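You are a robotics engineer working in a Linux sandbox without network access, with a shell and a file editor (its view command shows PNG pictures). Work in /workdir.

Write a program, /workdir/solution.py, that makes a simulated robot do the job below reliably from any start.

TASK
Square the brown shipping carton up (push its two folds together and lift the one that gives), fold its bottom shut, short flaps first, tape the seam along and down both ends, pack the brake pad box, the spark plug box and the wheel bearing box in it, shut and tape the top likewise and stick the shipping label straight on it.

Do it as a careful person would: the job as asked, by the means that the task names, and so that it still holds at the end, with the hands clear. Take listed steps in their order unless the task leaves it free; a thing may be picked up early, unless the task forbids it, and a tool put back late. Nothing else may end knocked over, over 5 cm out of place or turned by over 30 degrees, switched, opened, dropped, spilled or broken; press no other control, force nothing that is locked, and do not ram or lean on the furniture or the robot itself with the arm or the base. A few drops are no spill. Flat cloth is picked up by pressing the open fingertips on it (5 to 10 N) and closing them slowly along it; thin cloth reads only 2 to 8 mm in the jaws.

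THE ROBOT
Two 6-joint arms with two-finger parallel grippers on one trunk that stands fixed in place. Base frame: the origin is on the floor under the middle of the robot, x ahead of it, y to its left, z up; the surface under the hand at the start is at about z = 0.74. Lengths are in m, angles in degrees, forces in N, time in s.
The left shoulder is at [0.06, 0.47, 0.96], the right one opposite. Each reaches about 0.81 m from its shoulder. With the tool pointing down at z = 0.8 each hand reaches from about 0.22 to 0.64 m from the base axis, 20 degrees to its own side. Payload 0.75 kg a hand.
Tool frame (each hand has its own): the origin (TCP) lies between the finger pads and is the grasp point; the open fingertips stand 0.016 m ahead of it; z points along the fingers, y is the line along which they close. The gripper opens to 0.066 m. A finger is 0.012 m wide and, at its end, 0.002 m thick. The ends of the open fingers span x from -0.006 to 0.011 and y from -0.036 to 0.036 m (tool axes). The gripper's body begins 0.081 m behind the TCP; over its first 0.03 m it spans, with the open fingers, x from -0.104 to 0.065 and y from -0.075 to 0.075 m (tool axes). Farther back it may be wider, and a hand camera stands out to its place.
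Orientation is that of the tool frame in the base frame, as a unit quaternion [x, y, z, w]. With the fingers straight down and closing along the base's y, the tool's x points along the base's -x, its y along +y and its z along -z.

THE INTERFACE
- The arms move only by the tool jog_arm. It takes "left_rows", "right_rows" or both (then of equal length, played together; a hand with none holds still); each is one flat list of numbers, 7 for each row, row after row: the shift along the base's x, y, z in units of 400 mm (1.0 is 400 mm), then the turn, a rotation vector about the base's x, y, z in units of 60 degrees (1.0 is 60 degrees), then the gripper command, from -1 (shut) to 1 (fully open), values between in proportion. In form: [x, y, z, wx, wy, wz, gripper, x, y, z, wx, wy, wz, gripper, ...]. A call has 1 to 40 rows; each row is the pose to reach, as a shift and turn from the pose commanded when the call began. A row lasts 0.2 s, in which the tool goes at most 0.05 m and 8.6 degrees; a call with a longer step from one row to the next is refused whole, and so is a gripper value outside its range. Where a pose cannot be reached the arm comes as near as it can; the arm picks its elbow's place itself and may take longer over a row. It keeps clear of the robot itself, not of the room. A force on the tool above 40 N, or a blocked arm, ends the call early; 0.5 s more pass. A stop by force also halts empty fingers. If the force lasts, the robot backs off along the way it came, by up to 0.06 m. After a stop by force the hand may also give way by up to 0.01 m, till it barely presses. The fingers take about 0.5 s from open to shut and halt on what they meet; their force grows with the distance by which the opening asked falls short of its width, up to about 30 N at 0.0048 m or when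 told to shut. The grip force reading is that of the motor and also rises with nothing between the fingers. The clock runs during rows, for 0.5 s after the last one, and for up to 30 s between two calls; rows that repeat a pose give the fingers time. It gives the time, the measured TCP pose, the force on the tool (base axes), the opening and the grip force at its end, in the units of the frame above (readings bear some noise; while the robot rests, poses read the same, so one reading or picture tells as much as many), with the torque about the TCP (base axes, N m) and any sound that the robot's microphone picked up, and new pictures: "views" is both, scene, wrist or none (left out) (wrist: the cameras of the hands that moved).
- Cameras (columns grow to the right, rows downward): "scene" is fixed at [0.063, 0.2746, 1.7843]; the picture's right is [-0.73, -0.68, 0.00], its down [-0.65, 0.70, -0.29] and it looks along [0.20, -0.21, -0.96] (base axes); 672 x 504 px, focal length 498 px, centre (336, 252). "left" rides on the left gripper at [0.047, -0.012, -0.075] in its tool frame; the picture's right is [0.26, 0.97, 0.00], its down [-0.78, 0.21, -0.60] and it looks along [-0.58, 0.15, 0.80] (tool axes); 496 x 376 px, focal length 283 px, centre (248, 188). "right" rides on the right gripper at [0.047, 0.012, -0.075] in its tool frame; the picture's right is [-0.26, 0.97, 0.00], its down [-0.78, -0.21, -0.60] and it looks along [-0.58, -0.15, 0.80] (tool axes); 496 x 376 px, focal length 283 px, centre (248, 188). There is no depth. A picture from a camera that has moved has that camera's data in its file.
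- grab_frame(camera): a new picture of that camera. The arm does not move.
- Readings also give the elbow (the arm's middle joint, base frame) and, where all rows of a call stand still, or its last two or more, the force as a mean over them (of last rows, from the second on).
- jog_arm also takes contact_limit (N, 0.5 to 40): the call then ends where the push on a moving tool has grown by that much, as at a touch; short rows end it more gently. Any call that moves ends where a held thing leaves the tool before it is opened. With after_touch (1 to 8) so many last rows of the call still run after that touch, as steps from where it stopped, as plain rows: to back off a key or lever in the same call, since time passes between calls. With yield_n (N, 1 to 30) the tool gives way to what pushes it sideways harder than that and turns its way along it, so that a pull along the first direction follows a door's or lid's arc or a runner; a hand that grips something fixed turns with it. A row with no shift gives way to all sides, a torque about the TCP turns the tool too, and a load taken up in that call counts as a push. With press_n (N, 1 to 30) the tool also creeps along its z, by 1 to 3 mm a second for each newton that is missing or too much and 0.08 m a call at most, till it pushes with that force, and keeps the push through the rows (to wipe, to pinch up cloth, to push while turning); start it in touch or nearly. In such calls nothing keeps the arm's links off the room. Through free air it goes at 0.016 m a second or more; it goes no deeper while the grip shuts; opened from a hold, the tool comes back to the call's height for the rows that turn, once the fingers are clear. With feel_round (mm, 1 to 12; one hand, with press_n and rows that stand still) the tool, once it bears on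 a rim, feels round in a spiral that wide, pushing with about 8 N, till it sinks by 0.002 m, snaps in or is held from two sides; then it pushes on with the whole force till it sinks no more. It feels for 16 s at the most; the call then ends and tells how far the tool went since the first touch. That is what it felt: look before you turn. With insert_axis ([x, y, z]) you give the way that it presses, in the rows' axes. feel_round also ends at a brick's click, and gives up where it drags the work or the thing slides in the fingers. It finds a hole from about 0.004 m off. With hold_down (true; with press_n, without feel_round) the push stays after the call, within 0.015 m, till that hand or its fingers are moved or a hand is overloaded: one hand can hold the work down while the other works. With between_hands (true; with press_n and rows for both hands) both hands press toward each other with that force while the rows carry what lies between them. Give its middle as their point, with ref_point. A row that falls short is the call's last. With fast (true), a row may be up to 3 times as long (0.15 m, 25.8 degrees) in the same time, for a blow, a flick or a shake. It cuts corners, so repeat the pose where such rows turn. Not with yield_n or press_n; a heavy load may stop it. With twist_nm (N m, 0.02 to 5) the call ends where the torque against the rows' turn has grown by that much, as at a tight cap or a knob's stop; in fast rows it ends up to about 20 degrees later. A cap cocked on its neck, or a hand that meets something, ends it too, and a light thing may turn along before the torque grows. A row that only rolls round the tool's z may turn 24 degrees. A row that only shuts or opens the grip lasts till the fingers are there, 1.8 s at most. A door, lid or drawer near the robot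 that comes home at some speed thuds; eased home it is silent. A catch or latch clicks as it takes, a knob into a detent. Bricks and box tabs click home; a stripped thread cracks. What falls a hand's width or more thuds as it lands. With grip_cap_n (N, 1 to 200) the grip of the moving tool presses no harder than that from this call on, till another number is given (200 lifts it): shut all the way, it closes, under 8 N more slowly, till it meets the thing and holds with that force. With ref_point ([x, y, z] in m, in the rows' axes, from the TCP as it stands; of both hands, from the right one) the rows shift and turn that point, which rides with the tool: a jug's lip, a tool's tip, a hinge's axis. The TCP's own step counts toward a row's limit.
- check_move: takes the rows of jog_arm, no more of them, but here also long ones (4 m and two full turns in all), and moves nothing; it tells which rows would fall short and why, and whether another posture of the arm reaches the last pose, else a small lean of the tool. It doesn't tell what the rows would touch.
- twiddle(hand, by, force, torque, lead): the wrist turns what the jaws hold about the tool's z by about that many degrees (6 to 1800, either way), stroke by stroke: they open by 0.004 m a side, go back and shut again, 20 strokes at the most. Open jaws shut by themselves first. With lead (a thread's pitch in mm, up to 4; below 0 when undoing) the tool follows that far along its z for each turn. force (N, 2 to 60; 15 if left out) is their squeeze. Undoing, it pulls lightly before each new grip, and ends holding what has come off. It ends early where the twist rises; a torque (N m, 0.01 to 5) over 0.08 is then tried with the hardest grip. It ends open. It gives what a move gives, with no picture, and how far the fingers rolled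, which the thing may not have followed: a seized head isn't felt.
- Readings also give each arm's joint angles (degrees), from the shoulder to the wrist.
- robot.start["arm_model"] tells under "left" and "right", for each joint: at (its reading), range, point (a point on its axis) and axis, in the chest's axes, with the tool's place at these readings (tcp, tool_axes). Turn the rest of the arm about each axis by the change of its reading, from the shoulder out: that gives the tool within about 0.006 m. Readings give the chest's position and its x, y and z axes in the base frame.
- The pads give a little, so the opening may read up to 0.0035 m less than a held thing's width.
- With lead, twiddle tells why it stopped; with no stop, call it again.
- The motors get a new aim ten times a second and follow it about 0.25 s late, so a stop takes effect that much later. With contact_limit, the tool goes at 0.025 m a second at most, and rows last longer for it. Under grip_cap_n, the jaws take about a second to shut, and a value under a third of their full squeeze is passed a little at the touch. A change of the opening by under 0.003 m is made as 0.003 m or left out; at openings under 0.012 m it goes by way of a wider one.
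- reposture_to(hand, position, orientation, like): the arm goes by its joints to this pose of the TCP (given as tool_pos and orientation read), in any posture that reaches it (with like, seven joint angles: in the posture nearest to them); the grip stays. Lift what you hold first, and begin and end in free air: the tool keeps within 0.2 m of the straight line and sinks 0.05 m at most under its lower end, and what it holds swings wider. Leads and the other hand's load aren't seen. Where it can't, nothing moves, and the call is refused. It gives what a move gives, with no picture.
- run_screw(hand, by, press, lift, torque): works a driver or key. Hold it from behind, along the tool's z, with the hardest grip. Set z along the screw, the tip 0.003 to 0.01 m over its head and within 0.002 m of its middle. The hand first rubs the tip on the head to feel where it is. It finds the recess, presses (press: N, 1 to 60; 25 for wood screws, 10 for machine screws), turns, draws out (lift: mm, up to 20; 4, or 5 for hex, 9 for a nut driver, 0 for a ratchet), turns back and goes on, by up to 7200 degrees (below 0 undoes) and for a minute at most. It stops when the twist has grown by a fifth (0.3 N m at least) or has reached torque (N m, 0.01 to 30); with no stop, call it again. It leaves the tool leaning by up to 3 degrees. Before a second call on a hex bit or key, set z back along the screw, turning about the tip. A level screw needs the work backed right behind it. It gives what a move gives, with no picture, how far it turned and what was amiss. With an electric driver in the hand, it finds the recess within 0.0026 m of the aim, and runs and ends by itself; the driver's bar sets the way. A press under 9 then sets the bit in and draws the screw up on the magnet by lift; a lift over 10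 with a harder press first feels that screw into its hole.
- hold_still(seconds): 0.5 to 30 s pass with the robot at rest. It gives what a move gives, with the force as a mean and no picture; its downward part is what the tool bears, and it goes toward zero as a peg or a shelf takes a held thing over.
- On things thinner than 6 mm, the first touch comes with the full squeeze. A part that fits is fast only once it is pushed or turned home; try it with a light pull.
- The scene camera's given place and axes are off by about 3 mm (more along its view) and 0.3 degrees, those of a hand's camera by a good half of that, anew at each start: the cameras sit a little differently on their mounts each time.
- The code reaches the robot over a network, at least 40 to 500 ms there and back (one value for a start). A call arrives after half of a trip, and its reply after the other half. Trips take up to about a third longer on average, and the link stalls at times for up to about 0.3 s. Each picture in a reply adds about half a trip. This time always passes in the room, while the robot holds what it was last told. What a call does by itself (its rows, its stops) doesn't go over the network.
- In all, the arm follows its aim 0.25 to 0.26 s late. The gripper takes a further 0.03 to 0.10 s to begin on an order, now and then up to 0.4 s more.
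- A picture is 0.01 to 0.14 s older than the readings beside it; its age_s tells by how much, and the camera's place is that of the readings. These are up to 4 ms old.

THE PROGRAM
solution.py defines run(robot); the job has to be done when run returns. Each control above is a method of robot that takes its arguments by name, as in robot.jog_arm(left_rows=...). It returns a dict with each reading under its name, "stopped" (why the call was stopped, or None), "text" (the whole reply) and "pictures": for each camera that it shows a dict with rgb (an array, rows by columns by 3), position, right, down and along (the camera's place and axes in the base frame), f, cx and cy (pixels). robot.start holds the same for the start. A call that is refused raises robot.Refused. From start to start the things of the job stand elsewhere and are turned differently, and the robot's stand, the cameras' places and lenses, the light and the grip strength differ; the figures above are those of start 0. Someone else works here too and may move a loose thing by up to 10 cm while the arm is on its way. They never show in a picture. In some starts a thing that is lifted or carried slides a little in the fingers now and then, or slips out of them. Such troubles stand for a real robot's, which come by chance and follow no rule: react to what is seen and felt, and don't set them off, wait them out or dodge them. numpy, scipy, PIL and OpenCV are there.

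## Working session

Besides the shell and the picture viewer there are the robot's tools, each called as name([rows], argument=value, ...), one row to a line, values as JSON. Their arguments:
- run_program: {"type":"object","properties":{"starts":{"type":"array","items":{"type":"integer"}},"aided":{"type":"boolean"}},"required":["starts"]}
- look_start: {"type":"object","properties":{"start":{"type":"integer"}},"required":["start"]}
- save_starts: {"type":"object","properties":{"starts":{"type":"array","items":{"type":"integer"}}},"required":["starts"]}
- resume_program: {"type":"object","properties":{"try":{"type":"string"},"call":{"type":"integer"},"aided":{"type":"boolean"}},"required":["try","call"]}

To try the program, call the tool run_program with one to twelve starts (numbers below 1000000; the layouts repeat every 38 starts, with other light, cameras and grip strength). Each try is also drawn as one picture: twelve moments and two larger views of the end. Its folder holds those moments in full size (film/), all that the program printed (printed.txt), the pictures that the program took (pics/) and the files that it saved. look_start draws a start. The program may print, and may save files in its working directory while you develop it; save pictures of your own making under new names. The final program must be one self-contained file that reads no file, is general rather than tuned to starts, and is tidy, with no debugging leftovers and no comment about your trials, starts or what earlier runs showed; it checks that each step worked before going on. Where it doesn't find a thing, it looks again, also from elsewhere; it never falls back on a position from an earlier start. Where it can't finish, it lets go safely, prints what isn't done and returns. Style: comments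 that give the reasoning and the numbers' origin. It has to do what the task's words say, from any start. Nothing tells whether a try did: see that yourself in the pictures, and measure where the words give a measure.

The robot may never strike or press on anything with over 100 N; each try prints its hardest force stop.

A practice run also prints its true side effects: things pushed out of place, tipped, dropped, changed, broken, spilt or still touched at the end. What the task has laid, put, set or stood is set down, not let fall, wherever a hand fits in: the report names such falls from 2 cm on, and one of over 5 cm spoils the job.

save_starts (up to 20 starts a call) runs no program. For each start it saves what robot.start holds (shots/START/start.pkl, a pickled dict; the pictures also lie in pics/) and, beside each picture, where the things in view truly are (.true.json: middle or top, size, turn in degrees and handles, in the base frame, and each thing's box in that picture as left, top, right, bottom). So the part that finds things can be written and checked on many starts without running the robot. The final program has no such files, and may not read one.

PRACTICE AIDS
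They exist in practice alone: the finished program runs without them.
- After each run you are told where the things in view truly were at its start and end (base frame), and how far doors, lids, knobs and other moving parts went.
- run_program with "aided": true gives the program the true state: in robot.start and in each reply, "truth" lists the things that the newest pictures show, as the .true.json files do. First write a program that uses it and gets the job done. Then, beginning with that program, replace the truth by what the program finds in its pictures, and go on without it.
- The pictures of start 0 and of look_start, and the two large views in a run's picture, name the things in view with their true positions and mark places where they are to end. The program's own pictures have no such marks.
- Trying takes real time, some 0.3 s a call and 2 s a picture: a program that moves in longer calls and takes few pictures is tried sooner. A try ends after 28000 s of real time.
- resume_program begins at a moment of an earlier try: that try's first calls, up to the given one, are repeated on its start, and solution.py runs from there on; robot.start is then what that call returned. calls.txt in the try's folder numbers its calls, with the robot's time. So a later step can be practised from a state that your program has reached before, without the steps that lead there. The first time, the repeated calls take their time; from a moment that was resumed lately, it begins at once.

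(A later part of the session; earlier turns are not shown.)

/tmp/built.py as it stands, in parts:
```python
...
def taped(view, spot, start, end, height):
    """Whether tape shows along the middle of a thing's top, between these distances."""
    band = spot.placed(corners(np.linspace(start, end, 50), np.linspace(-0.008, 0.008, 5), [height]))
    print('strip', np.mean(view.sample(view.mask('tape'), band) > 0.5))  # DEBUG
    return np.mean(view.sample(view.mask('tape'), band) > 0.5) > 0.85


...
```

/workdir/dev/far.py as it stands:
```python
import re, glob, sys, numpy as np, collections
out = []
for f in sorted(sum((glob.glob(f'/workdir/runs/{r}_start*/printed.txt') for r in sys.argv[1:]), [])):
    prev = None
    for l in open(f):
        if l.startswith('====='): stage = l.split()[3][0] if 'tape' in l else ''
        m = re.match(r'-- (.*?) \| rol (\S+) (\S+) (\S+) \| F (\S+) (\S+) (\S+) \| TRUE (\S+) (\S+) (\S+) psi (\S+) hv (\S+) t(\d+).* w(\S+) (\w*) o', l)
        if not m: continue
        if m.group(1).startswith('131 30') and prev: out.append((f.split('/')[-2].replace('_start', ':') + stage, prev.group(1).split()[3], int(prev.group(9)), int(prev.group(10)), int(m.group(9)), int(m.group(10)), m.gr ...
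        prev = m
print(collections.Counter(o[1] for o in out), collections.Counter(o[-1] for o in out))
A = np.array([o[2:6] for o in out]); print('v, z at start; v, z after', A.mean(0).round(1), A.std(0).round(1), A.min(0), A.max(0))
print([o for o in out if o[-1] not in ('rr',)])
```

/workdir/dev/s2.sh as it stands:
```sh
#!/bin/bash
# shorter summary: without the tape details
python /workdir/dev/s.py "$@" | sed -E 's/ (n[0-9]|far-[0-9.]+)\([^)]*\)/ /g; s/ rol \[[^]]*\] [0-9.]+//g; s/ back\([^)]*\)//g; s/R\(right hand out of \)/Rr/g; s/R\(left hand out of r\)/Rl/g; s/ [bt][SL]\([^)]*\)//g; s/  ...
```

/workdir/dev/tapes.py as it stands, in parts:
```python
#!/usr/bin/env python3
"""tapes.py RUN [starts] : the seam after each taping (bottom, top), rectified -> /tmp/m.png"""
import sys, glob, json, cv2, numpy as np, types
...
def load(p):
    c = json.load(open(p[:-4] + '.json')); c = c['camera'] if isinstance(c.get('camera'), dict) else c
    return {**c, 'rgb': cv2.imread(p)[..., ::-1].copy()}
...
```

run_program(starts=[1026,1032,1036,1,29,26,1038,1039,1040,1041], aided=true)

```text
start 1026: the program ran to its end; ended at 1492 s after 743 calls; force stops 0; side effects: none; picture: runs/108_start1026/film.png
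truly, at the start (base frame, m): brake pad box middle [0.339, 0.373, 0.755], turned 102.0 degrees; brown shipping carton inside top [0.262, 0.083, 0.828], turned -59.0 degrees; spark plug box middle [0.229, 0.303, 0.752], turned -72.0 degrees; wheel bearing box middle [0.249, -0.267, 0.752], turned -99.0 degrees; shipping label middle [0.52, 0.364, 0.815], turned -82.0 degrees; brown shipping carton back bottom flap middle [0.307, -0.088, 0.752], turned to 0.0 degrees (shut 90.0, open 0.0); brown shipping carton back wall middle [0.388, -0.04, 0.752], turned to 178.0 degrees (shut 90.0, open 0.0); brown shipping carton front bottom flap middle [0.22, 0.058, 0.742], turned to 0.0 degrees (shut 90.0, open 0.0); brown shipping carton left top flap middle [0.36, 0.182, 0.749], turned to 0.0 degrees (shut 90.0, open 0.0); brown shipping carton left bottom flap middle [0.206, 0.09, 0.749], turned to 0.0 degrees (shut 90.0, open 0.0); brown shipping carton left wall middle [0.283, 0.136, 0.749], turned to 2.0 degrees (shut 90.0, open 0.0); label feeder middle [0.546, 0.367, 0.777], turned -82.0 degrees; brown shipping carton front top flap middle [0.381, 0.154, 0.742], turned to 0.0 degrees (shut 90.0, open 0.0); brown shipping carton back top flap middle [0.468, 0.008, 0.752], turned to 0.0 degrees (shut 90.0, open 0.0); red tape gun middle [0.389, -0.254, 0.769], turned 22.0 degrees
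truly, at the end (base frame, m): shipping label middle [0.37, 0.031, 0.845], turned -113.0 degrees
truly, parts that move: brown shipping carton back bottom flap turns from 90 (shut) to 0 (open) degrees: 0 at the start, -2.5 to 90.4 on the way, 90 at the end; brown shipping carton back wall turns from 90 (shut) to 0 (open) degrees: 178 at the start, 45 to 178 on the way, 92.3 at the end; brown shipping carton front bottom flap turns from 90 (shut) to 0 (open) degrees: 0 at the start, -3.8 to 90.4 on the way, 90 at the end; brown shipping carton left top flap turns from 90 (shut) to 0 (open) degrees: 0 at the start, -1.6 to 151.8 on the way, 92.5 at the end; brown shipping carton left bottom flap turns from 90 (shut) to 0 (open) degrees: 0 at the start, 0 to 152.9 on the way, 89.7 at the end; brown shipping carton left wall turns from 90 (shut) to 0 (open) degrees: 2 at the start, 2 to 135 on the way, 87.7 at the end; brown shipping carton front top flap turns from 90 (shut) to 0 (open) degrees: 0 at the start, -4.7 to 90.4 on the way, 90.2 at the end; brown shipping carton back top flap turns from 90 (shut) to 0 (open) degrees: 0 at the start, -0.5 to 90.3 on the way, 90.3 at the end

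start 1032: the program ran to its end; ended at 1419 s after 669 calls; force stops 0; side effects: none; picture: runs/108_start1032/film.png
truly, at the start (base frame, m): brown shipping carton middle [0.431, 0.153, 0.742], turned -81.0 degrees; brake pad box middle [0.403, 0.4, 0.755], turned -114.0 degrees; brown shipping carton inside top [0.387, 0.146, 0.828], turned -81.0 degrees; spark plug box middle [0.28, 0.401, 0.752], turned -78.0 degrees; wheel bearing box middle [0.276, -0.197, 0.752], turned -74.0 degrees; shipping label middle [0.559, 0.395, 0.815], turned -121.0 degrees; brown shipping carton back bottom flap middle [0.365, -0.029, 0.752], turned to 0.0 degrees (shut 90.0, open 0.0); brown shipping carton front bottom flap middle [0.339, 0.139, 0.742], turned to 0.0 degrees (shut 90.0, open 0.0); brown shipping carton left bottom flap middle [0.337, 0.174, 0.749], turned to 0.0 degrees (shut 90.0, open 0.0); brown shipping carton back wall middle [0.458, -0.015, 0.752], turned to 178.0 degrees (shut 90.0, open 0.0); brown shipping carton left wall middle [0.426, 0.188, 0.749], turned to 2.0 degrees (shut 90.0, open 0.0); label feeder middle [0.581, 0.382, 0.777], turned -121.0 degrees; brown shipping carton back top flap middle [0.55, 0.0, 0.752], turned to 0.0 degrees (shut 90.0, open 0.0); brown shipping carton front top flap middle [0.524, 0.168, 0.742], turned to 0.0 degrees (shut 90.0, open 0.0); brown shipping carton left top flap middle [0.515, 0.202, 0.749], turned to 0.0 degrees (shut 90.0, open 0.0); red tape gun middle [0.433, -0.255, 0.769], turned 12.0 degrees
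truly, at the end (base frame, m): shipping label middle [0.359, 0.027, 0.845], turned -112.0 degrees
truly, parts that move: brown shipping carton back bottom flap turns from 90 (shut) to 0 (open) degrees: 0 at the start, -2.5 to 90.4 on the way, 90 at the end; brown shipping carton front bottom flap turns from 90 (shut) to 0 (open) degrees: 0 at the start, -4 to 90.4 on the way, 90 at the end; brown shipping carton left bottom flap turns from 90 (shut) to 0 (open) degrees: 0 at the start, 0 to 153.9 on the way, 89.7 at the end; brown shipping carton back wall turns from 90 (shut) to 0 (open) degrees: 178 at the start, 45 to 178 on the way, 92.1 at the end; brown shipping carton left wall turns from 90 (shut) to 0 (open) degrees: 2 at the start, 2 to 135 on the way, 87.9 at the end; brown shipping carton back top flap turns from 90 (shut) to 0 (open) degrees: 0 at the start, -0.7 to 90.4 on the way, 90.3 at the end; brown shipping carton front top flap turns from 90 (shut) to 0 (open) degrees: 0 at the start, -5 to 90.3 on the way, 90.2 at the end; brown shipping carton left top flap turns from 90 (shut) to 0 (open) degrees: 0 at the start, 0 to 148 on the way, 90.4 at the end

start 1036: the program ran to its end; ended at 1587 s after 712 calls; force stops 0; side effects: none; picture: runs/108_start1036/film.png
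truly, at the start (base frame, m): brown shipping carton middle [0.358, 0.055, 0.742], turned -90.0 degrees; brake pad box middle [0.29, 0.387, 0.755], turned 132.0 degrees; brown shipping carton inside top [0.313, 0.055, 0.828], turned -90.0 degrees; spark plug box middle [0.238, 0.231, 0.752], turned -105.0 degrees; wheel bearing box middle [0.223, -0.34, 0.752], turned -84.0 degrees; shipping label middle [0.443, 0.305, 0.815], turned -90.0 degrees; label feeder middle [0.469, 0.305, 0.777], turned -90.0 degrees; brown shipping carton back bottom flap middle [0.264, -0.115, 0.752], turned to 0.0 degrees (shut 90.0, open 0.0); brown shipping carton back wall middle [0.358, -0.115, 0.752], turned to 178.0 degrees (shut 90.0, open 0.0); brown shipping carton front bottom flap middle [0.264, 0.055, 0.742], turned to 0.0 degrees (shut 90.0, open 0.0); brown shipping carton left bottom flap middle [0.268, 0.09, 0.749], turned to 0.0 degrees (shut 90.0, open 0.0); brown shipping carton left wall middle [0.358, 0.09, 0.749], turned to 2.0 degrees (shut 90.0, open 0.0); brown shipping carton back top flap middle [0.452, -0.115, 0.752], turned to 0.0 degrees (shut 90.0, open 0.0); brown shipping carton front top flap middle [0.452, 0.055, 0.742], turned to 0.0 degrees (shut 90.0, open 0.0); brown shipping carton left top flap middle [0.448, 0.09, 0.749], turned to 0.0 degrees (shut 90.0, open 0.0)
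truly, at the end (base frame, m): brown shipping carton middle [0.342, -0.089, 0.792], turned 158.0 degrees; shipping label middle [0.386, 0.032, 0.845], turned -113.0 degrees; red tape gun middle [0.412, -0.381, 0.769], turned 9.0 degrees
truly, parts that move: brown shipping carton back bottom flap turns from 90 (shut) to 0 (open) degrees: 0 at the start, -3.7 to 90.4 on the way, 90 at the end; brown shipping carton back wall turns from 90 (shut) to 0 (open) degrees: 178 at the start, 45 to 178 on the way, 92.3 at the end; brown shipping carton front bottom flap turns from 90 (shut) to 0 (open) degrees: 0 at the start, -7.1 to 90.4 on the way, 90 at the end; brown shipping carton left bottom flap turns from 90 (shut) to 0 (open) degrees: 0 at the start, 0 to 153.3 on the way, 89.7 at the end; brown shipping carton left wall turns from 90 (shut) to 0 (open) degrees: 2 at the start, 2 to 135 on the way, 87.7 at the end; brown shipping carton back top flap turns from 90 (shut) to 0 (open) degrees: 0 at the start, -0.2 to 90.4 on the way, 90.3 at the end; brown shipping carton front top flap turns from 90 (shut) to 0 (open) degrees: 0 at the start, -4.6 to 90.4 on the way, 90.3 at the end; brown shipping carton left top flap turns from 90 (shut) to 0 (open) degrees: 0 at the start, 0 to 153.3 on the way, 93.6 at the end

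start 1: the program ran to its end; ended at 1204 s after 493 calls; force stops 0; side effects: none; picture: runs/108_start1/film.png
truly, at the start (base frame, m): brown shipping carton middle [0.358, 0.055, 0.742], turned -90.0 degrees; brake pad box middle [0.321, 0.306, 0.755], turned 114.0 degrees; brown shipping carton inside top [0.313, 0.055, 0.828], turned -90.0 degrees; spark plug box middle [0.223, 0.28, 0.752], turned -94.0 degrees; wheel bearing box middle [0.223, -0.34, 0.752], turned -84.0 degrees; shipping label middle [0.443, 0.305, 0.815], turned -90.0 degrees; brown shipping carton back wall middle [0.358, -0.115, 0.752], turned to 178.0 degrees (shut 90.0, open 0.0); brown shipping carton back bottom flap middle [0.264, -0.115, 0.752], turned to 0.0 degrees (shut 90.0, open 0.0); label feeder middle [0.469, 0.305, 0.777], turned -90.0 degrees; brown shipping carton back top flap middle [0.452, -0.115, 0.752], turned to 0.0 degrees (shut 90.0, open 0.0); brown shipping carton left wall middle [0.358, 0.09, 0.749], turned to 2.0 degrees (shut 90.0, open 0.0); brown shipping carton front bottom flap middle [0.264, 0.055, 0.742], turned to 0.0 degrees (shut 90.0, open 0.0); brown shipping carton front top flap middle [0.452, 0.055, 0.742], turned to 0.0 degrees (shut 90.0, open 0.0); brown shipping carton left bottom flap middle [0.268, 0.09, 0.749], turned to 0.0 degrees (shut 90.0, open 0.0); brown shipping carton left top flap middle [0.448, 0.09, 0.749], turned to 0.0 degrees (shut 90.0, open 0.0); red tape gun middle [0.382, -0.381, 0.769], turned 10.0 degrees
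truly, at the end (base frame, m): brown shipping carton middle [0.333, -0.084, 0.792], turned 162.0 degrees; brake pad box middle [0.343, -0.04, 0.762], turned 165.0 degrees; brown shipping carton inside top [0.36, -0.002, 0.748], turned 162.0 degrees; spark plug box middle [0.366, 0.035, 0.759], turned -17.0 degrees; wheel bearing box middle [0.222, -0.425, 0.752], turned -83.0 degrees; shipping label middle [0.443, 0.305, 0.815], turned -90.0 degrees; red tape gun middle [0.418, -0.381, 0.769], turned 10.0 degrees
truly, parts that move: brown shipping carton back wall turns from 90 (shut) to 0 (open) degrees: 178 at the start, 45 to 178 on the way, 92.2 at the end; brown shipping carton back bottom flap turns from 90 (shut) to 0 (open) degrees: 0 at the start, -2.1 to 90.4 on the way, 90.2 at the end; brown shipping carton back top flap turns from 90 (shut) to 0 (open) degrees: 0 at the start, -1.2 to 5.3 on the way, 0.7 at the end; brown shipping carton left wall turns from 90 (shut) to 0 (open) degrees: 2 at the start, 2 to 135 on the way, 87.8 at the end; brown shipping carton front bottom flap turns from 90 (shut) to 0 (open) degrees: 0 at the start, -4 to 90.4 on the way, 90.1 at the end; brown shipping carton front top flap turns from 90 (shut) to 0 (open) degrees: 0 at the start, -1.5 to 3.5 on the way, -1.4 at the end; brown shipping carton left bottom flap turns from 90 (shut) to 0 (open) degrees: 0 at the start, 0 to 153.8 on the way, 89.9 at the end; brown shipping carton left top flap turns from 90 (shut) to 0 (open) degrees: 0 at the start, 0 to 0.4 on the way, 0.4 at the end

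start 29: the program ran to its end; ended at 1600 s after 795 calls; force stops 0; side effects: none; picture: runs/108_start29/film.png
truly, at the start (base frame, m): brown shipping carton middle [0.467, 0.087, 0.742], turned -94.0 degrees; brake pad box middle [0.437, 0.303, 0.755], turned 132.0 degrees; brown shipping carton inside top [0.423, 0.09, 0.828], turned -94.0 degrees; spark plug box middle [0.394, 0.446, 0.752], turned -49.0 degrees; wheel bearing box middle [0.307, -0.273, 0.752], turned -85.0 degrees; shipping label middle [0.592, 0.348, 0.815], turned -84.0 degrees; brown shipping carton back bottom flap middle [0.36, -0.075, 0.752], turned to 0.0 degrees (shut 90.0, open 0.0); brown shipping carton back wall middle [0.454, -0.083, 0.752], turned to 178.0 degrees (shut 90.0, open 0.0); brown shipping carton front bottom flap middle [0.373, 0.094, 0.742], turned to 0.0 degrees (shut 90.0, open 0.0); brown shipping carton left bottom flap middle [0.38, 0.129, 0.749], turned to 0.0 degrees (shut 90.0, open 0.0); brown shipping carton back top flap middle [0.547, -0.09, 0.752], turned to 0.0 degrees (shut 90.0, open 0.0); brown shipping carton left wall middle [0.47, 0.122, 0.749], turned to 2.0 degrees (shut 90.0, open 0.0); brown shipping carton front top flap middle [0.561, 0.079, 0.742], turned to 0.0 degrees (shut 90.0, open 0.0); brown shipping carton left top flap middle [0.559, 0.115, 0.749], turned to 0.0 degrees (shut 90.0, open 0.0); label feeder middle [0.618, 0.351, 0.777], turned -84.0 degrees; red tape gun middle [0.518, -0.322, 0.769], turned 9.0 degrees
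truly, at the end (base frame, m): brown shipping carton middle [0.335, -0.079, 0.792], turned 162.0 degrees; shipping label middle [0.374, 0.047, 0.845], turned -110.0 degrees
truly, parts that move: brown shipping carton back bottom flap turns from 90 (shut) to 0 (open) degrees: 0 at the start, -1.6 to 90.3 on the way, 90.1 at the end; brown shipping carton back wall turns from 90 (shut) to 0 (open) degrees: 178 at the start, 45 to 178 on the way, 92.2 at the end; brown shipping carton front bottom flap turns from 90 (shut) to 0 (open) degrees: 0 at the start, -2.7 to 90.4 on the way, 90.1 at the end; brown shipping carton left bottom flap turns from 90 (shut) to 0 (open) degrees: 0 at the start, 0 to 155.3 on the way, 89.8 at the end; brown shipping carton back top flap turns from 90 (shut) to 0 (open) degrees: 0 at the start, -4.4 to 90.4 on the way, 90.3 at the end; brown shipping carton left wall turns from 90 (shut) to 0 (open) degrees: 2 at the start, 2 to 135 on the way, 87.8 at the end; brown shipping carton front top flap turns from 90 (shut) to 0 (open) degrees: 0 at the start, -2.7 to 90.4 on the way, 90.3 at the end; brown shipping carton left top flap turns from 90 (shut) to 0 (open) degrees: 0 at the start, 0 to 153.9 on the way, 93.9 at the end

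start 26: the program ran to its end; ended at 1282 s after 666 calls; force stops 0; side effects: none; picture: runs/108_start26/film.png
truly, at the start (base frame, m): brown shipping carton middle [0.408, 0.155, 0.742], turned -90.0 degrees; brake pad box middle [0.367, 0.402, 0.755], turned -174.0 degrees; brown shipping carton inside top [0.363, 0.155, 0.828], turned -90.0 degrees; spark plug box middle [0.273, 0.38, 0.752], turned -94.0 degrees; wheel bearing box middle [0.273, -0.24, 0.752], turned -84.0 degrees; shipping label middle [0.493, 0.405, 0.815], turned -90.0 degrees; brown shipping carton back bottom flap middle [0.314, -0.015, 0.752], turned to 0.0 degrees (shut 90.0, open 0.0); brown shipping carton back wall middle [0.408, -0.015, 0.752], turned to 178.0 degrees (shut 90.0, open 0.0); brown shipping carton front bottom flap middle [0.314, 0.155, 0.742], turned to 0.0 degrees (shut 90.0, open 0.0); brown shipping carton left bottom flap middle [0.318, 0.19, 0.749], turned to 0.0 degrees (shut 90.0, open 0.0); brown shipping carton back top flap middle [0.502, -0.015, 0.752], turned to 0.0 degrees (shut 90.0, open 0.0); brown shipping carton left wall middle [0.408, 0.19, 0.749], turned to 2.0 degrees (shut 90.0, open 0.0); brown shipping carton front top flap middle [0.502, 0.155, 0.742], turned to 0.0 degrees (shut 90.0, open 0.0); brown shipping carton left top flap middle [0.498, 0.19, 0.749], turned to 0.0 degrees (shut 90.0, open 0.0); red tape gun middle [0.432, -0.281, 0.769], turned 10.0 degrees; label feeder middle [0.519, 0.405, 0.777], turned -90.0 degrees
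truly, at the end (base frame, m): brown shipping carton middle [0.326, -0.096, 0.792], turned 160.0 degrees; shipping label middle [0.367, 0.027, 0.845], turned -111.0 degrees; label feeder middle [0.519, 0.405, 0.777], turned -90.0 degrees
truly, parts that move: brown shipping carton back bottom flap turns from 90 (shut) to 0 (open) degrees: 0 at the start, -1.7 to 90.4 on the way, 90 at the end; brown shipping carton back wall turns from 90 (shut) to 0 (open) degrees: 178 at the start, 45 to 178 on the way, 92.2 at the end; brown shipping carton front bottom flap turns from 90 (shut) to 0 (open) degrees: 0 at the start, -2.5 to 90.4 on the way, 90 at the end; brown shipping carton left bottom flap turns from 90 (shut) to 0 (open) degrees: 0 at the start, 0 to 154 on the way, 89.7 at the end; brown shipping carton back top flap turns from 90 (shut) to 0 (open) degrees: 0 at the start, -0.7 to 90.4 on the way, 90.3 at the end; brown shipping carton left wall turns from 90 (shut) to 0 (open) degrees: 2 at the start, 2 to 135 on the way, 87.8 at the end; brown shipping carton front top flap turns from 90 (shut) to 0 (open) degrees: 0 at the start, -4.3 to 90.4 on the way, 90.3 at the end; brown shipping carton left top flap turns from 90 (shut) to 0 (open) degrees: 0 at the start, 0 to 154.5 on the way, 94.2 at the end

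start 1038: the program ran to its end; ended at 1386 s after 674 calls; force stops 0; side effects: none; picture: runs/108_start1038/film.png
truly, at the start (base frame, m): brown shipping carton middle [0.458, 0.155, 0.742], turned -90.0 degrees; brake pad box middle [0.421, 0.425, 0.755], turned 24.0 degrees; brown shipping carton inside top [0.413, 0.155, 0.828], turned -90.0 degrees; spark plug box middle [0.36, 0.321, 0.752], turned 157.0 degrees; wheel bearing box middle [0.323, -0.24, 0.752], turned -84.0 degrees; shipping label middle [0.543, 0.405, 0.815], turned -90.0 degrees; brown shipping carton back bottom flap middle [0.364, -0.015, 0.752], turned to 0.0 degrees (shut 90.0, open 0.0); brown shipping carton front bottom flap middle [0.364, 0.155, 0.742], turned to 0.0 degrees (shut 90.0, open 0.0); brown shipping carton back wall middle [0.458, -0.015, 0.752], turned to 178.0 degrees (shut 90.0, open 0.0); brown shipping carton left bottom flap middle [0.368, 0.19, 0.749], turned to 0.0 degrees (shut 90.0, open 0.0); brown shipping carton left wall middle [0.458, 0.19, 0.749], turned to 2.0 degrees (shut 90.0, open 0.0); brown shipping carton back top flap middle [0.552, -0.015, 0.752], turned to 0.0 degrees (shut 90.0, open 0.0); brown shipping carton front top flap middle [0.552, 0.155, 0.742], turned to 0.0 degrees (shut 90.0, open 0.0); brown shipping carton left top flap middle [0.548, 0.19, 0.749], turned to 0.0 degrees (shut 90.0, open 0.0); label feeder middle [0.569, 0.405, 0.777], turned -90.0 degrees; red tape gun middle [0.482, -0.281, 0.769], turned 10.0 degrees
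truly, at the end (base frame, m): shipping label middle [0.372, 0.038, 0.845], turned -109.0 degrees
truly, parts that move: brown shipping carton back bottom flap turns from 90 (shut) to 0 (open) degrees: 0 at the start, -1.5 to 90.4 on the way, 90 at the end; brown shipping carton front bottom flap turns from 90 (shut) to 0 (open) degrees: 0 at the start, -1.5 to 90.4 on the way, 90 at the end; brown shipping carton back wall turns from 90 (shut) to 0 (open) degrees: 178 at the start, 45 to 178 on the way, 92.2 at the end; brown shipping carton left bottom flap turns from 90 (shut) to 0 (open) degrees: 0 at the start, 0 to 154.4 on the way, 89.7 at the end; brown shipping carton left wall turns from 90 (shut) to 0 (open) degrees: 2 at the start, 2 to 135 on the way, 87.8 at the end; brown shipping carton back top flap turns from 90 (shut) to 0 (open) degrees: 0 at the start, -1.3 to 90.4 on the way, 90.3 at the end; brown shipping carton front top flap turns from 90 (shut) to 0 (open) degrees: 0 at the start, -1.2 to 90.4 on the way, 90.2 at the end; brown shipping carton left top flap turns from 90 (shut) to 0 (open) degrees: 0 at the start, 0 to 153.4 on the way, 93.6 at the end

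start 1039: the program ran to its end; ended at 1374 s after 675 calls; force stops 0; side effects: none; picture: runs/108_start1039/film.png
truly, at the start (base frame, m): brown shipping carton middle [0.44, 0.173, 0.742], turned -111.0 degrees; brake pad box middle [0.311, 0.379, 0.755], turned -103.0 degrees; brown shipping carton inside top [0.398, 0.189, 0.828], turned -111.0 degrees; spark plug box middle [0.422, 0.384, 0.752], turned -55.0 degrees; wheel bearing box middle [0.338, -0.188, 0.752], turned -70.0 degrees; shipping label middle [0.536, 0.42, 0.815], turned -80.0 degrees; brown shipping carton back bottom flap middle [0.291, 0.048, 0.752], turned to 0.0 degrees (shut 90.0, open 0.0); brown shipping carton back wall middle [0.379, 0.014, 0.752], turned to 178.0 degrees (shut 90.0, open 0.0); brown shipping carton front bottom flap middle [0.352, 0.206, 0.742], turned to 0.0 degrees (shut 90.0, open 0.0); brown shipping carton back top flap middle [0.466, -0.02, 0.752], turned to 0.0 degrees (shut 90.0, open 0.0); brown shipping carton left bottom flap middle [0.369, 0.238, 0.749], turned to 0.0 degrees (shut 90.0, open 0.0); label feeder middle [0.562, 0.425, 0.777], turned -80.0 degrees; brown shipping carton left wall middle [0.452, 0.205, 0.749], turned to 2.0 degrees (shut 90.0, open 0.0); brown shipping carton front top flap middle [0.527, 0.139, 0.742], turned to 0.0 degrees (shut 90.0, open 0.0); brown shipping carton left top flap middle [0.536, 0.173, 0.749], turned to 0.0 degrees (shut 90.0, open 0.0); leaflet middle [0.687, 0.041, 0.873], turned -96.0 degrees
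truly, at the end (base frame, m): shipping label middle [0.365, 0.034, 0.845], turned -109.0 degrees
truly, parts that move: brown shipping carton back bottom flap turns from 90 (shut) to 0 (open) degrees: 0 at the start, -2.6 to 90.4 on the way, 90 at the end; brown shipping carton back wall turns from 90 (shut) to 0 (open) degrees: 178 at the start, 45 to 178 on the way, 92.3 at the end; brown shipping carton front bottom flap turns from 90 (shut) to 0 (open) degrees: 0 at the start, -3.8 to 90.4 on the way, 90 at the end; brown shipping carton back top flap turns from 90 (shut) to 0 (open) degrees: 0 at the start, -1.4 to 90.4 on the way, 90.3 at the end; brown shipping carton left bottom flap turns from 90 (shut) to 0 (open) degrees: 0 at the start, 0 to 153.4 on the way, 89.7 at the end; brown shipping carton left wall turns from 90 (shut) to 0 (open) degrees: 2 at the start, 2 to 135 on the way, 87.7 at the end; brown shipping carton front top flap turns from 90 (shut) to 0 (open) degrees: 0 at the start, -3.6 to 90.4 on the way, 90.2 at the end; brown shipping carton left top flap turns from 90 (shut) to 0 (open) degrees: 0 at the start, 0 to 151.9 on the way, 92.6 at the end

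start 1040: the program ran to its end; ended at 1406 s after 664 calls; force stops 0; side effects: none; picture: runs/108_start1040/film.png
truly, at the start (base frame, m): brown shipping carton middle [0.408, 0.105, 0.742], turned -90.0 degrees; brake pad box middle [0.298, 0.289, 0.755], turned -132.0 degrees; brown shipping carton inside top [0.363, 0.105, 0.828], turned -90.0 degrees; spark plug box middle [0.37, 0.435, 0.752], turned 118.0 degrees; wheel bearing box middle [0.273, -0.29, 0.752], turned -84.0 degrees; shipping label middle [0.493, 0.355, 0.815], turned -90.0 degrees; brown shipping carton back bottom flap middle [0.314, -0.065, 0.752], turned to 0.0 degrees (shut 90.0, open 0.0); brown shipping carton back wall middle [0.408, -0.065, 0.752], turned to 178.0 degrees (shut 90.0, open 0.0); label feeder middle [0.519, 0.355, 0.777], turned -90.0 degrees; brown shipping carton front bottom flap middle [0.314, 0.105, 0.742], turned to 0.0 degrees (shut 90.0, open 0.0); brown shipping carton left bottom flap middle [0.318, 0.14, 0.749], turned to 0.0 degrees (shut 90.0, open 0.0); brown shipping carton left wall middle [0.408, 0.14, 0.749], turned to 2.0 degrees (shut 90.0, open 0.0); brown shipping carton back top flap middle [0.502, -0.065, 0.752], turned to 0.0 degrees (shut 90.0, open 0.0); brown shipping carton front top flap middle [0.502, 0.105, 0.742], turned to 0.0 degrees (shut 90.0, open 0.0); brown shipping carton left top flap middle [0.498, 0.14, 0.749], turned to 0.0 degrees (shut 90.0, open 0.0); red tape gun middle [0.432, -0.331, 0.769], turned 10.0 degrees
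truly, at the end (base frame, m): brown shipping carton middle [0.332, -0.082, 0.792], turned 161.0 degrees; shipping label middle [0.369, 0.041, 0.845], turned -108.0 degrees
truly, parts that move: brown shipping carton back bottom flap turns from 90 (shut) to 0 (open) degrees: 0 at the start, -1.5 to 90.4 on the way, 90 at the end; brown shipping carton back wall turns from 90 (shut) to 0 (open) degrees: 178 at the start, 45 to 178 on the way, 92.2 at the end; brown shipping carton front bottom flap turns from 90 (shut) to 0 (open) degrees: 0 at the start, -2.9 to 90.4 on the way, 90 at the end; brown shipping carton left bottom flap turns from 90 (shut) to 0 (open) degrees: 0 at the start, 0 to 154 on the way, 89.7 at the end; brown shipping carton left wall turns from 90 (shut) to 0 (open) degrees: 2 at the start, 2 to 135 on the way, 87.8 at the end; brown shipping carton back top flap turns from 90 (shut) to 0 (open) degrees: 0 at the start, -0.4 to 90.4 on the way, 90.3 at the end; brown shipping carton front top flap turns from 90 (shut) to 0 (open) degrees: 0 at the start, -1.5 to 90.4 on the way, 90.3 at the end; brown shipping carton left top flap turns from 90 (shut) to 0 (open) degrees: 0 at the start, 0 to 153.9 on the way, 93.9 at the end

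start 1041: the program ran to its end; ended at 1276 s after 660 calls; force stops 0; side effects: none; picture: runs/108_start1041/film.png
truly, at the start (base frame, m): brown shipping carton middle [0.39, 0.095, 0.742], turned -96.0 degrees; brake pad box middle [0.329, 0.313, 0.755], turned 76.0 degrees; brown shipping carton inside top [0.345, 0.1, 0.828], turned -96.0 degrees; spark plug box middle [0.344, 0.45, 0.752], turned 179.0 degrees; wheel bearing box middle [0.223, -0.29, 0.752], turned -84.0 degrees; shipping label middle [0.443, 0.355, 0.815], turned -90.0 degrees; brown shipping carton back bottom flap middle [0.278, -0.064, 0.752], turned to 0.0 degrees (shut 90.0, open 0.0); brown shipping carton back wall middle [0.371, -0.074, 0.752], turned to 178.0 degrees (shut 90.0, open 0.0); brown shipping carton front bottom flap middle [0.296, 0.105, 0.742], turned to 0.0 degrees (shut 90.0, open 0.0); brown shipping carton left bottom flap middle [0.304, 0.14, 0.749], turned to 0.0 degrees (shut 90.0, open 0.0); brown shipping carton left wall middle [0.393, 0.13, 0.749], turned to 2.0 degrees (shut 90.0, open 0.0); brown shipping carton back top flap middle [0.464, -0.084, 0.752], turned to 0.0 degrees (shut 90.0, open 0.0); label feeder middle [0.469, 0.355, 0.777], turned -90.0 degrees; brown shipping carton front top flap middle [0.483, 0.084, 0.742], turned to 0.0 degrees (shut 90.0, open 0.0); brown shipping carton left top flap middle [0.483, 0.12, 0.749], turned to 0.0 degrees (shut 90.0, open 0.0); red tape gun middle [0.382, -0.331, 0.769], turned 10.0 degrees
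truly, at the end (base frame, m): brown shipping carton middle [0.327, -0.095, 0.792], turned 161.0 degrees; shipping label middle [0.365, 0.024, 0.845], turned -109.0 degrees; label feeder middle [0.469, 0.355, 0.777], turned -90.0 degrees; red tape gun middle [0.401, -0.331, 0.769], turned 11.0 degrees
truly, parts that move: brown shipping carton back bottom flap turns from 90 (shut) to 0 (open) degrees: 0 at the start, -3 to 90.4 on the way, 90 at the end; brown shipping carton back wall turns from 90 (shut) to 0 (open) degrees: 178 at the start, 45 to 178 on the way, 92.2 at the end; brown shipping carton front bottom flap turns from 90 (shut) to 0 (open) degrees: 0 at the start, -4 to 90.4 on the way, 90 at the end; brown shipping carton left bottom flap turns from 90 (shut) to 0 (open) degrees: 0 at the start, 0 to 154.9 on the way, 89.7 at the end; brown shipping carton left wall turns from 90 (shut) to 0 (open) degrees: 2 at the start, 2 to 135 on the way, 87.8 at the end; brown shipping carton back top flap turns from 90 (shut) to 0 (open) degrees: 0 at the start, -0.6 to 90.4 on the way, 90.3 at the end; brown shipping carton front top flap turns from 90 (shut) to 0 (open) degrees: 0 at the start, -3 to 90.4 on the way, 90.3 at the end; brown shipping carton left top flap turns from 90 (shut) to 0 (open) degrees: 0 at the start, 0 to 153.9 on the way, 93.9 at the end
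```

```bash
cd /workdir; dev/s2.sh 108 | sed -E 's/SQ.*UP/UP/' | fold -w 250; python dev/vstat.py 108; python dev/far.py 108 | cut -c1-700; grep -h "^set down" runs/108_start*/printed.txt | awk '{printf "%s:%s ", $3, $4}' | cut -c1-900
```

```text
## 1: UP Rl TURN bT Rr s26 s-2 r v1rrr v-10rrrr v-9rr r r k54 k46s laid45 FLIP Rl SET P1 slide box R(stopped in row 6 l) [!stopped in row 6 (left hand): the held thing left the tool; ] P2 slide box P3 [!the hand missed the box.] slide box Rr+ [!a han
d does not get to its place.] slide box Rr+ [!a hand does not get to its place.] slide box Rr+ [!a hand does not get to its place.] Not done: pack the wheel bearing box; fo
## 26: UP Rr TURN bT s17 s-3 r v-3rrr v3rrrr v5rr r r r k54 k46s laid44 FLIP Rl+ SET P1 P2 P3 tT Rr+ s18 s-4 r v-3rrr v-2rrr v1r r r r k54sr laid41 LAB label [ 2 44 0.] -2.0 1.0 All done.
## 29: UP TURN bT s30 s-4 r v-7rrr v-15r v-15s [!the tape has torn.] Rr [!a hand does not get to its place.] s42 s-7 r v-5rrr v-10rrrr v-11rr r r k54 k46s laid38 Rr++ FLIP see:carton.53 [!the carton does not stand as it should.] see:carton.54 [!the c
arton does not stand as it should.] see:carton.56 SET see:carton.57 P1 see:carton.56 P2 see:carton.58 P3 see:carton.56 see:carton.56 tS see:carton.55 [!a hand does not get to its place.] see:carton.54 [!the carton does not stand as it should.] see:ca
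rton.56(90 90 94 90 93) tT Rr s41 s-4 r v-6rrr v-7rrr v-6r r r r sr laid40 Rr++ LAB label [ 1 46 0.] -2.1 1.0 All done.
## 1026: UP Rl TURN bT s26 s2 r v-1srr [!the tape has torn.] s19 s1 r v0rrr v-6rrrr v-2rr r r k54 k46s laid45 FLIP Rr SET P1 P2 slide box R(stopped in row 6 l) [!stopped in row 6 (left hand): the held thing left the tool; ] P3 tT s30 s-3 r v-4rrr v-6
rrr v-1r r r k54sr laid41 LAB label [-1 46 0.] -2.0 1.0 All done.
## 1032: UP TURN bT s13 s-1 r v5rrr v4rrrr v12rr r r r k54 k46 k38s laid41 Rr FLIP Rr++++ SET P1 P2 P3 tT s30 s0 r v-6rrr v-1rrr v0r r r r sr laid41 Rr++ LAB Rl+++ label [-1 41 0.] -1.5 1.0 All done.
## 1036: UP Rl+ TURN bL [!the flaps do not go down.](53 53 93 92) bT s19 s-4 r v-4rrr v-10rrr v-4rr r r k54 k46s laid39 Rr+++ FLIP Rl SET P1 P2 slide box P3 tT s20 s-4 r v-4rrr v-7rrr v-1r r r r sr laid41 LAB label [-3 42 0.] -1.2 1.0 All done.
## 1038: UP TURN bT s23 s1 r v-4rrr v-8rrr v-8rr r k54 k46s laid44 Rr++ FLIP Rr+++ SET P1 P2 [!the hand missed the box.] P3 tT s16 s0 r v-2rrr v-10rrrr v-6rr r r sr laid44 Rr+++ LAB label [ 0 45 0.] -1.1 1.0 All done.
## 1039: UP TURN bT Rr+ s26 s-7 r v-2rrr v0rrrr v4rr r r k54 k46s laid38 Rr++ FLIP SET P1 P2 slide box P3 tT Rr bared 9 s25 s-5 r v-4rrr v-4rrr v-1r r r r k54sr laid38 Rr+++ LAB label [-2 46 0.] -0.5 1.0 All done.
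## 1040: UP TURN bT s21 s0 r v-1rr v3rrr v3rr r k54 k46s laid41 FLIP Rr SET P1 P2 P3 tT Rr++ s19 s1 r v-4rrr v-5rrrr v-2r r r r sr laid41 LAB label [-2 42 0.] 0.9 1.0 All done.
## 1041: UP Rr TURN bT s-24 s-3 r v6rrr v6rrrr v9rr r r r k54 k46s laid41 FLIP SET P1 P2 P3 tT s12 s-2 r v-4rrr v0rrrr v-1rr r r r k54sr laid41 LAB label [ 2 39 0.] 0.1 1.0 All done.
20
true v [-2.5  0.3 -2.5 -4.2 -4.2 -3.4 -1.6] [2.4 2.7 3.3 5.4 5.5 6.1 6.4]
read v [-3.5  1.1  3.   3.9  5.8  7.   8.6] [6.9 5.2 5.4 4.8 4.7 4.3 4.6]
hv [ -8.9 -15.5 -14.  -10.4  -8.7  -7.8  -6.2] [7.1 3.4 4.1 4.4 4.3 4.5 4.8]
t [91.6 94.  92.9 91.6 91.2 91.2 91.2] [1.9 1.  1.5 1.9 1.8 1.7 1.8]
true u [120.5  98.2  93.5  45.1 -11.4 -61.1 -96. ] [3.1 3.7 3.4 3.3 3.3 3.3 2.8]
true-read [  0.   -1.8  -6.6  -9.2 -11.1 -11.3 -11.2] [ 0.   8.1  9.1  9.4  9.4  9.7 10.6]
108:29b v [ -4.  -4.  -7. -12. -15. -15. -15.] read [ 0. 16. 19. 22. 23. 24. 28.] hv [-18. -14. -13. -12.] t [93. 93. 92. 89.] psi [8. 8. 7.]
108:29b v [ -7.  -3.  -5.  -4. -10. -12. -11.] read [ 0.  3.  4.  7.  9. 12. 13.] hv [-15. -13. -14. -10.] t [92. 93. 92. 90.] psi [8. 8. 8.]
108:1b v [ -2.   1.   1. -10. -10. -11.  -9.] read [ 0. -1.  2.  0.  3.  3.  5.] hv [-10. -14. -12.  -6.] t [92. 93. 93. 89.] psi [7. 9. 8.]
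108:1041b v [-3.  7.  6.  7.  6.  7.  9.] read [0. 0. 3. 4. 6. 8. 9.] hv [ -3. -19. -20. -12.] t [90. 96. 96. 95.] psi [9. 8. 7.]
108:1032b v [-1.  5.  5.  6.  4.  7. 12.] read [ 0.  4.  3.  6.  6.  7. 11.] hv [ -9. -12. -15.  -4.] t [92. 95. 95. 94.] psi [ 9. 10.  9.]
Counter({'-5': 15, '-6': 3, '-3': 3}) Counter({'rr': 14, 'r': 7})
v, z at start; v, z after [  0.7 -47.1  -0.8  27.6] [2.5 2.9 2.3 3.2] [ -5 -54  -4  21] [  4 -43   4  35]
[('108:1026b', '-5', 0, -44, -1, 32, 'r'), ('108:1026b', '-3', 2, -46, 2, 27, 'r'), ('108:1026t', '-5', 0, -49, -3, 26, 'r'), ('108:1036t', '-5', 2, -45, -3, 30, 'r'), ('108:1038b', '-6', 4, -43, 3, 35, 'r'), ('108:1038t', '-5', 4, -50, -2, 26, 'r'), ('108:29b', '-5', -5, -50, -3, 24, 'r')]
0.007:0 0:-1 -0.008:-2 0.007:1 0.002:-3 -0.003:-7 0.007:0 0:-6 0.007:1 0:-3 -0.008:-9 0.007:0 0:-3 -0.008:-10 0.007:2 0.002:-1 -0.003:-6 0.007:2 0.002:2 -0.003:-2 0.007:0 0:0 -0.008:-5 0.007:1 0:1 -0.008:-5 0.007:0 0.002:-3 -0.003:-8 0.007:0 0:0 -0.008:-4 0.007:1 0.002:0 -0.003:-2 0.007:1 0:-2 -0.008:-9 0.007:2 0:-3 -0.008:-9 0.007:0 0.002:-2 -0.003:-7 0.007:2 0:2 -0.008:2 0.007:0 0.002:-1 -0.003:-3 0.007:0 0:-4 -0.008:-8 0.007:1 0:-3 -0.008:-8 0.007:1 0.002:1 -0.003:-3 0.007:1 0:1 -0.008:-1 0.007:2 0.002:2 -0.003:-2 0.007:0 0:-3 -0.008:-11 0.007:1 0:-2 -0.008:-10 0.007:1 0.002:2 -0.003:-1 0.007:0 0:1 -0.008:-7 0.007:2 0.002:1 -0.003:-2 0.007:1 0:0 -0.008:-6 0.007:0 0:-1 -0.008:-7 0.007:0 0.002:0 -0.003:-3 0.007:0 0:0 -0.008:-1 0.007:2 0.002:1 -0.003:-3 0.007:-1 0:-3 -0.008:-8 0.007:1 0:0 -0.008:-7 0.007:2 0.002:1 -0.003:-1 0.007:0 0:1 -0.008:0 0.007:-2 0.002:-1 -0.003:-1 0.007:-3 0:-8 0
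```

```bash
cd /workdir
grep -B9 -m1 "tape has torn" runs/108_start1026/printed.txt | cut -c1-125; echo; grep -B7 -A2 "a hand does not get" runs/108_start29/printed.txt | cut -c1-230; echo; grep -B5 -A2 "do not go down" runs/108_start1036/printed.txt | cut -c1-230; echo; grep -m2 -B5 -A1 -E "a hand does not get|missed the box" runs/108_start1/printed.txt | cut -c1-250
```

```text
seam [4. 8. 1.] [ 0.3 -0.4 -1.7] [0.23 0.49] 1.5
swing 4 -1 8 0.78
-- 154 -47 0 | rol 153 4 -50 | F -1 -2 -7 | TRUE 149 -4 -50 psi -1 hv 6 t88  w21.9  o 0 0 0
-- 136 -47 0 -3 | rol 136 9 -43 | F 11 13 0 | TRUE 138 1 -44 psi 2 hv 7 t89  w21.9  o 0 0 0
-- 136 -45 0 -5 | rol 129 8 -43 | F 1 -5 -8 | TRUE 137 0 -44 psi 3 hv 9 t88  w22.3 r o 0 0 0
-- 131 30 3 | rol 132 7 34 | F 2 2 -6 | TRUE 130 -1 32 psi 4 hv -5 t91  w21.7 r o 0 0 0
-- 102 30 9 | rol 101 9 35 | F 6 12 1 | TRUE 99 3 33 psi 9 hv -8 t93  w21.7  o 0 0 0
-- 100 8 9 -1 9 | rol 98 8 12 | F 3 7 8 | TRUE 93 -1 10 psi 8 hv -8 t92  w21.7 sr o 0 0 0
-- 80 8 9 -2 9 | rol 74 10 11 | F 4 7 8 | TRUE 71 -2 10 psi 8 hv -4 t91  w21.7 r o 0 0 0
Trying to tape the bottom: the tape has torn.

set down 0.007 -3 [array([-4., -2.,  1.])]
set down 0.002 -4 [array([-3., -0.,  2.])]
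set down -0.003 -4 [array([-3., -1.,  2.])]
SEE carton (0.3703,-0.0027,-22.8) 0.88  corner 87.4 true None {}
SEE gun (0.5232,-0.3254,10.4) 1.00  
close -9 -3 0 -1.0 0.88
bared 0
Trying to tape the bottom: a hand does not get to its place.
-- trouble   l lag [0 0 0] F [-2 -2 -3] at [0.221 0.581 1.045] q [ 34 -31 118   0  93  -1]  r lag [0 0 0] F [ 1  1 -6] at [ 0.483 -0.051  1.029] q [ 48  22  43   1  66 -28]
  t 634.6 ang 87.7 [0.333, -0.083, 0.876] yaw -23.0 tilt 90 {'back bot': 90, 'front bot': 90, 'left bot': 95, 'right bot': 92} [('brake', [0.437, 0.303, 0.755], 132.0, 0), ('spark', [0.394, 0.446, 0.752], -49.0, 0), ('wheel', [0.3
--
  t 1151.0 ang 87.7 [0.331, -0.073, 0.792] yaw 162.0 tilt 90 {'back bot': 90, 'left bot': 90, 'right bot': 90} [('brake', [0.339, -0.028, 0.761], 163.0, 3), ('spark', [0.366, 0.042, 0.759], -19.0, 0), ('wheel', [0.368, 0.05, 0.783
SEE carton (0.3581,0.0020,-18.5) 0.56  corner 91.7 true None {}
inside wheel bearing box 0.65
inside wheel bearing box 0.65
===== fold the top's short flaps 1159.2
SEE carton (0.3579,0.0019,-18.5) 0.55  corner 91.6 true None {}
bared 0
Trying to fold the top's short flaps: a hand does not get to its place.
-- trouble   l lag [0 0 0] F [ 2 -6 -2] at [0.189 0.058 0.923] q [ -72   30   72   -2   95 -144]  r lag [0 0 0] F [11 11  1] at [ 0.526 -0.055  0.913] q [ 43  48  41  -5  74 -26]
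  t 1176.7 ang 87.7 [0.331, -0.073, 0.792] yaw 162.0 tilt 90 {'front bot': 90, 'left bot': 90, 'right bot': 90} [('brake', [0.339, -0.028, 0.761], 163.0, 3), ('spark', [0.366, 0.042, 0.759], -19.0, 0), ('wheel', [0.368, 0.05, 0.78

bared 0
-- 55   l lag [10  6  4] F [-2  9  3] at [0.363 0.028 0.967] q [-49  12 102 -36  30  51]  r lag [0 1 4] F [ -4 -12   3] at [ 0.345 -0.027  0.966] q [ 53   9 106  24  23 -32]
  t 439.7 ang 87.7 [0.329, -0.067, 0.876] yaw -22.0 tilt 90 {'back bot': 66, 'back top': 4, 'front bot': 51, 'left bot': 94, 'right bot': 93} 
-- 90   l lag [  5   4 -15] F [-11  13  20] at [0.363 0.019 0.951] q [-49  13 107 -61  22  75]  r lag [ -4  -3 -21] F [ -3 -10  20] at [ 0.353 -0.013  0.957] q [ 53  11 109  52  13 -61]
  t 444.0 ang 87.8 [0.335, -0.058, 0.876] yaw -22.0 tilt 90 {'back bot': 74, 'back top': 10, 'front bot': 64, 'front top': -5, 'left bot': 94, 'right bot': 92} 
Trying to fold the bottom's long flaps: the flaps do not go down.
-- trouble   l lag [  5   4 -15] F [-11  13  20] at [0.363 0.019 0.951] q [-49  13 107 -61  22  75]  r lag [ -4  -3 -21] F [ -3 -10  20] at [ 0.353 -0.013  0.957] q [ 53  11 109  52  13 -61]
  t 444.0 ang 87.8 [0.335, -0.058, 0.876] yaw -22.0 tilt 90 {'back bot': 74, 'back top': 10, 'front bot': 64, 'front top': -5, 'left bot': 94, 'right bot': 92} [('brake', [0.29, 0.387, 0.755], 132.0, 0), ('spark', [0.238, 0.231, 0

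inside wheel bearing box 0.0
SEE wheel  (0.2240,-0.3435,-84.0) 0.97 err 1 -3 0 
grasp right 0.01 (0.2240,-0.3435,186.0) 0
close -2 1 0 -0.3 0.89
wheel bearing box 0.0
Trying to pack the wheel bearing box: the hand missed the box.
-- trouble   l lag [0 0 0] F [-2 -2 -3] at [0.222 0.578 1.052] q [ 35 -32 118  -1  93   0]  r lag [-1  0 -1] F [ 1  2 -3] at [ 0.223 -0.342  0.749] q [  38    9  152    0   19 -148]
--
SEE wheel  (0.2223,-0.4271,-82.9) 0.95 err 0 -2 0 
grasp right -0.011 (0.2342,-0.4256,7.1) 0.012
slide box (0.2223,-0.4271,-82.9) (0.2236,-0.4378,97.1) [0.025 0.    0.   ] 0.0022812117187658333 0.02234105883393602
REMARK 1148.2 ["right hand out of reach, approached as far as the arm can: row 6 (row 6: the arm would meet the robot's body; short by 0.007 m and 0.0 degrees)"]
REMARK 1149.4 ["right hand out of reach, approached as far as the arm can: row 1 (row 1: the arm would meet the robot's body; short by 0.035 m and 0.0 degrees)"]
Trying to pack the wheel bearing box: a hand does not get to its place.
-- trouble   l lag [0 0 0] F [-2 -2 -3] at [0.222 0.579 1.052] q [ 35 -32 118  -1  93   0]  r lag [0 0 0] F [1 0 2] at [ 0.223 -0.438  0.818] q [ 11 -16 157   0  39 -86]
```

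```bash
cd /workdir && cat dev/lib.py | head -30; cat > /tmp/l.py <<'E'
import sys; sys.path.insert(0,'/workdir/dev')
from lib import *
import pickle, glob
L=[]
for f in sorted(glob.glob('/workdir/runs/108_start*/data.pkl')):
    for d in pickle.load(open(f,'rb')):
        if 'loaded' in d: d['n']=f.split('start')[1].split('/')[0]; L.append(d)
pickle.dump(L,open('/tmp/loaded.pkl','wb')); print(len(L))
ims=[]
for d in [d for d in L if d['loaded']==0.055][::2][:6]+[d for d in L if d['loaded']==0.08][4:20:8]:
    im=np.ascontiguousarray(np.asarray(d['picture']['rgb'])[::-1,::-1,::-1]); im=cv2.resize(im,None,fx=0.7,fy=0.7,interpolation=cv2.INTER_AREA)
    cv2.putText(im,'%s u%.0f v%.0f'%(d['n'],1000*d['true'][0],1000*d['true'][1]),(4,250),0,0.55,(255,255,255),1); ims.append(im)
cv2.imwrite('/tmp/m.png',np.vstack([np.hstack(ims[i:i+4]) for i in range(0,8,4)]))
E
python /tmp/l.py
```

```text
import sys, json, glob, os, pickle
import numpy as np, cv2
src = ''.join(open('/workdir/src/' + f).read() for f in ('p1_arms.py', 'dbg.py', 'p2_things.py', 'p3_eyes.py', 'p4_job.py', 'dbg_eyes.py'))
exec(compile(src, 'sol', 'exec'), globals())
def pic(path):
    d = json.load(open(path[:-4] + '.json')); d = d.get('camera', d) if isinstance(d.get('camera'), dict) else d
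    d['rgb'] = cv2.imread(path)[..., ::-1].copy()
    for k in ('position', 'right', 'down', 'along'): d[k] = np.array(d[k], float)
    return d
os.makedirs('/tmp/w', exist_ok=True); os.chdir('/tmp/w')
62
```

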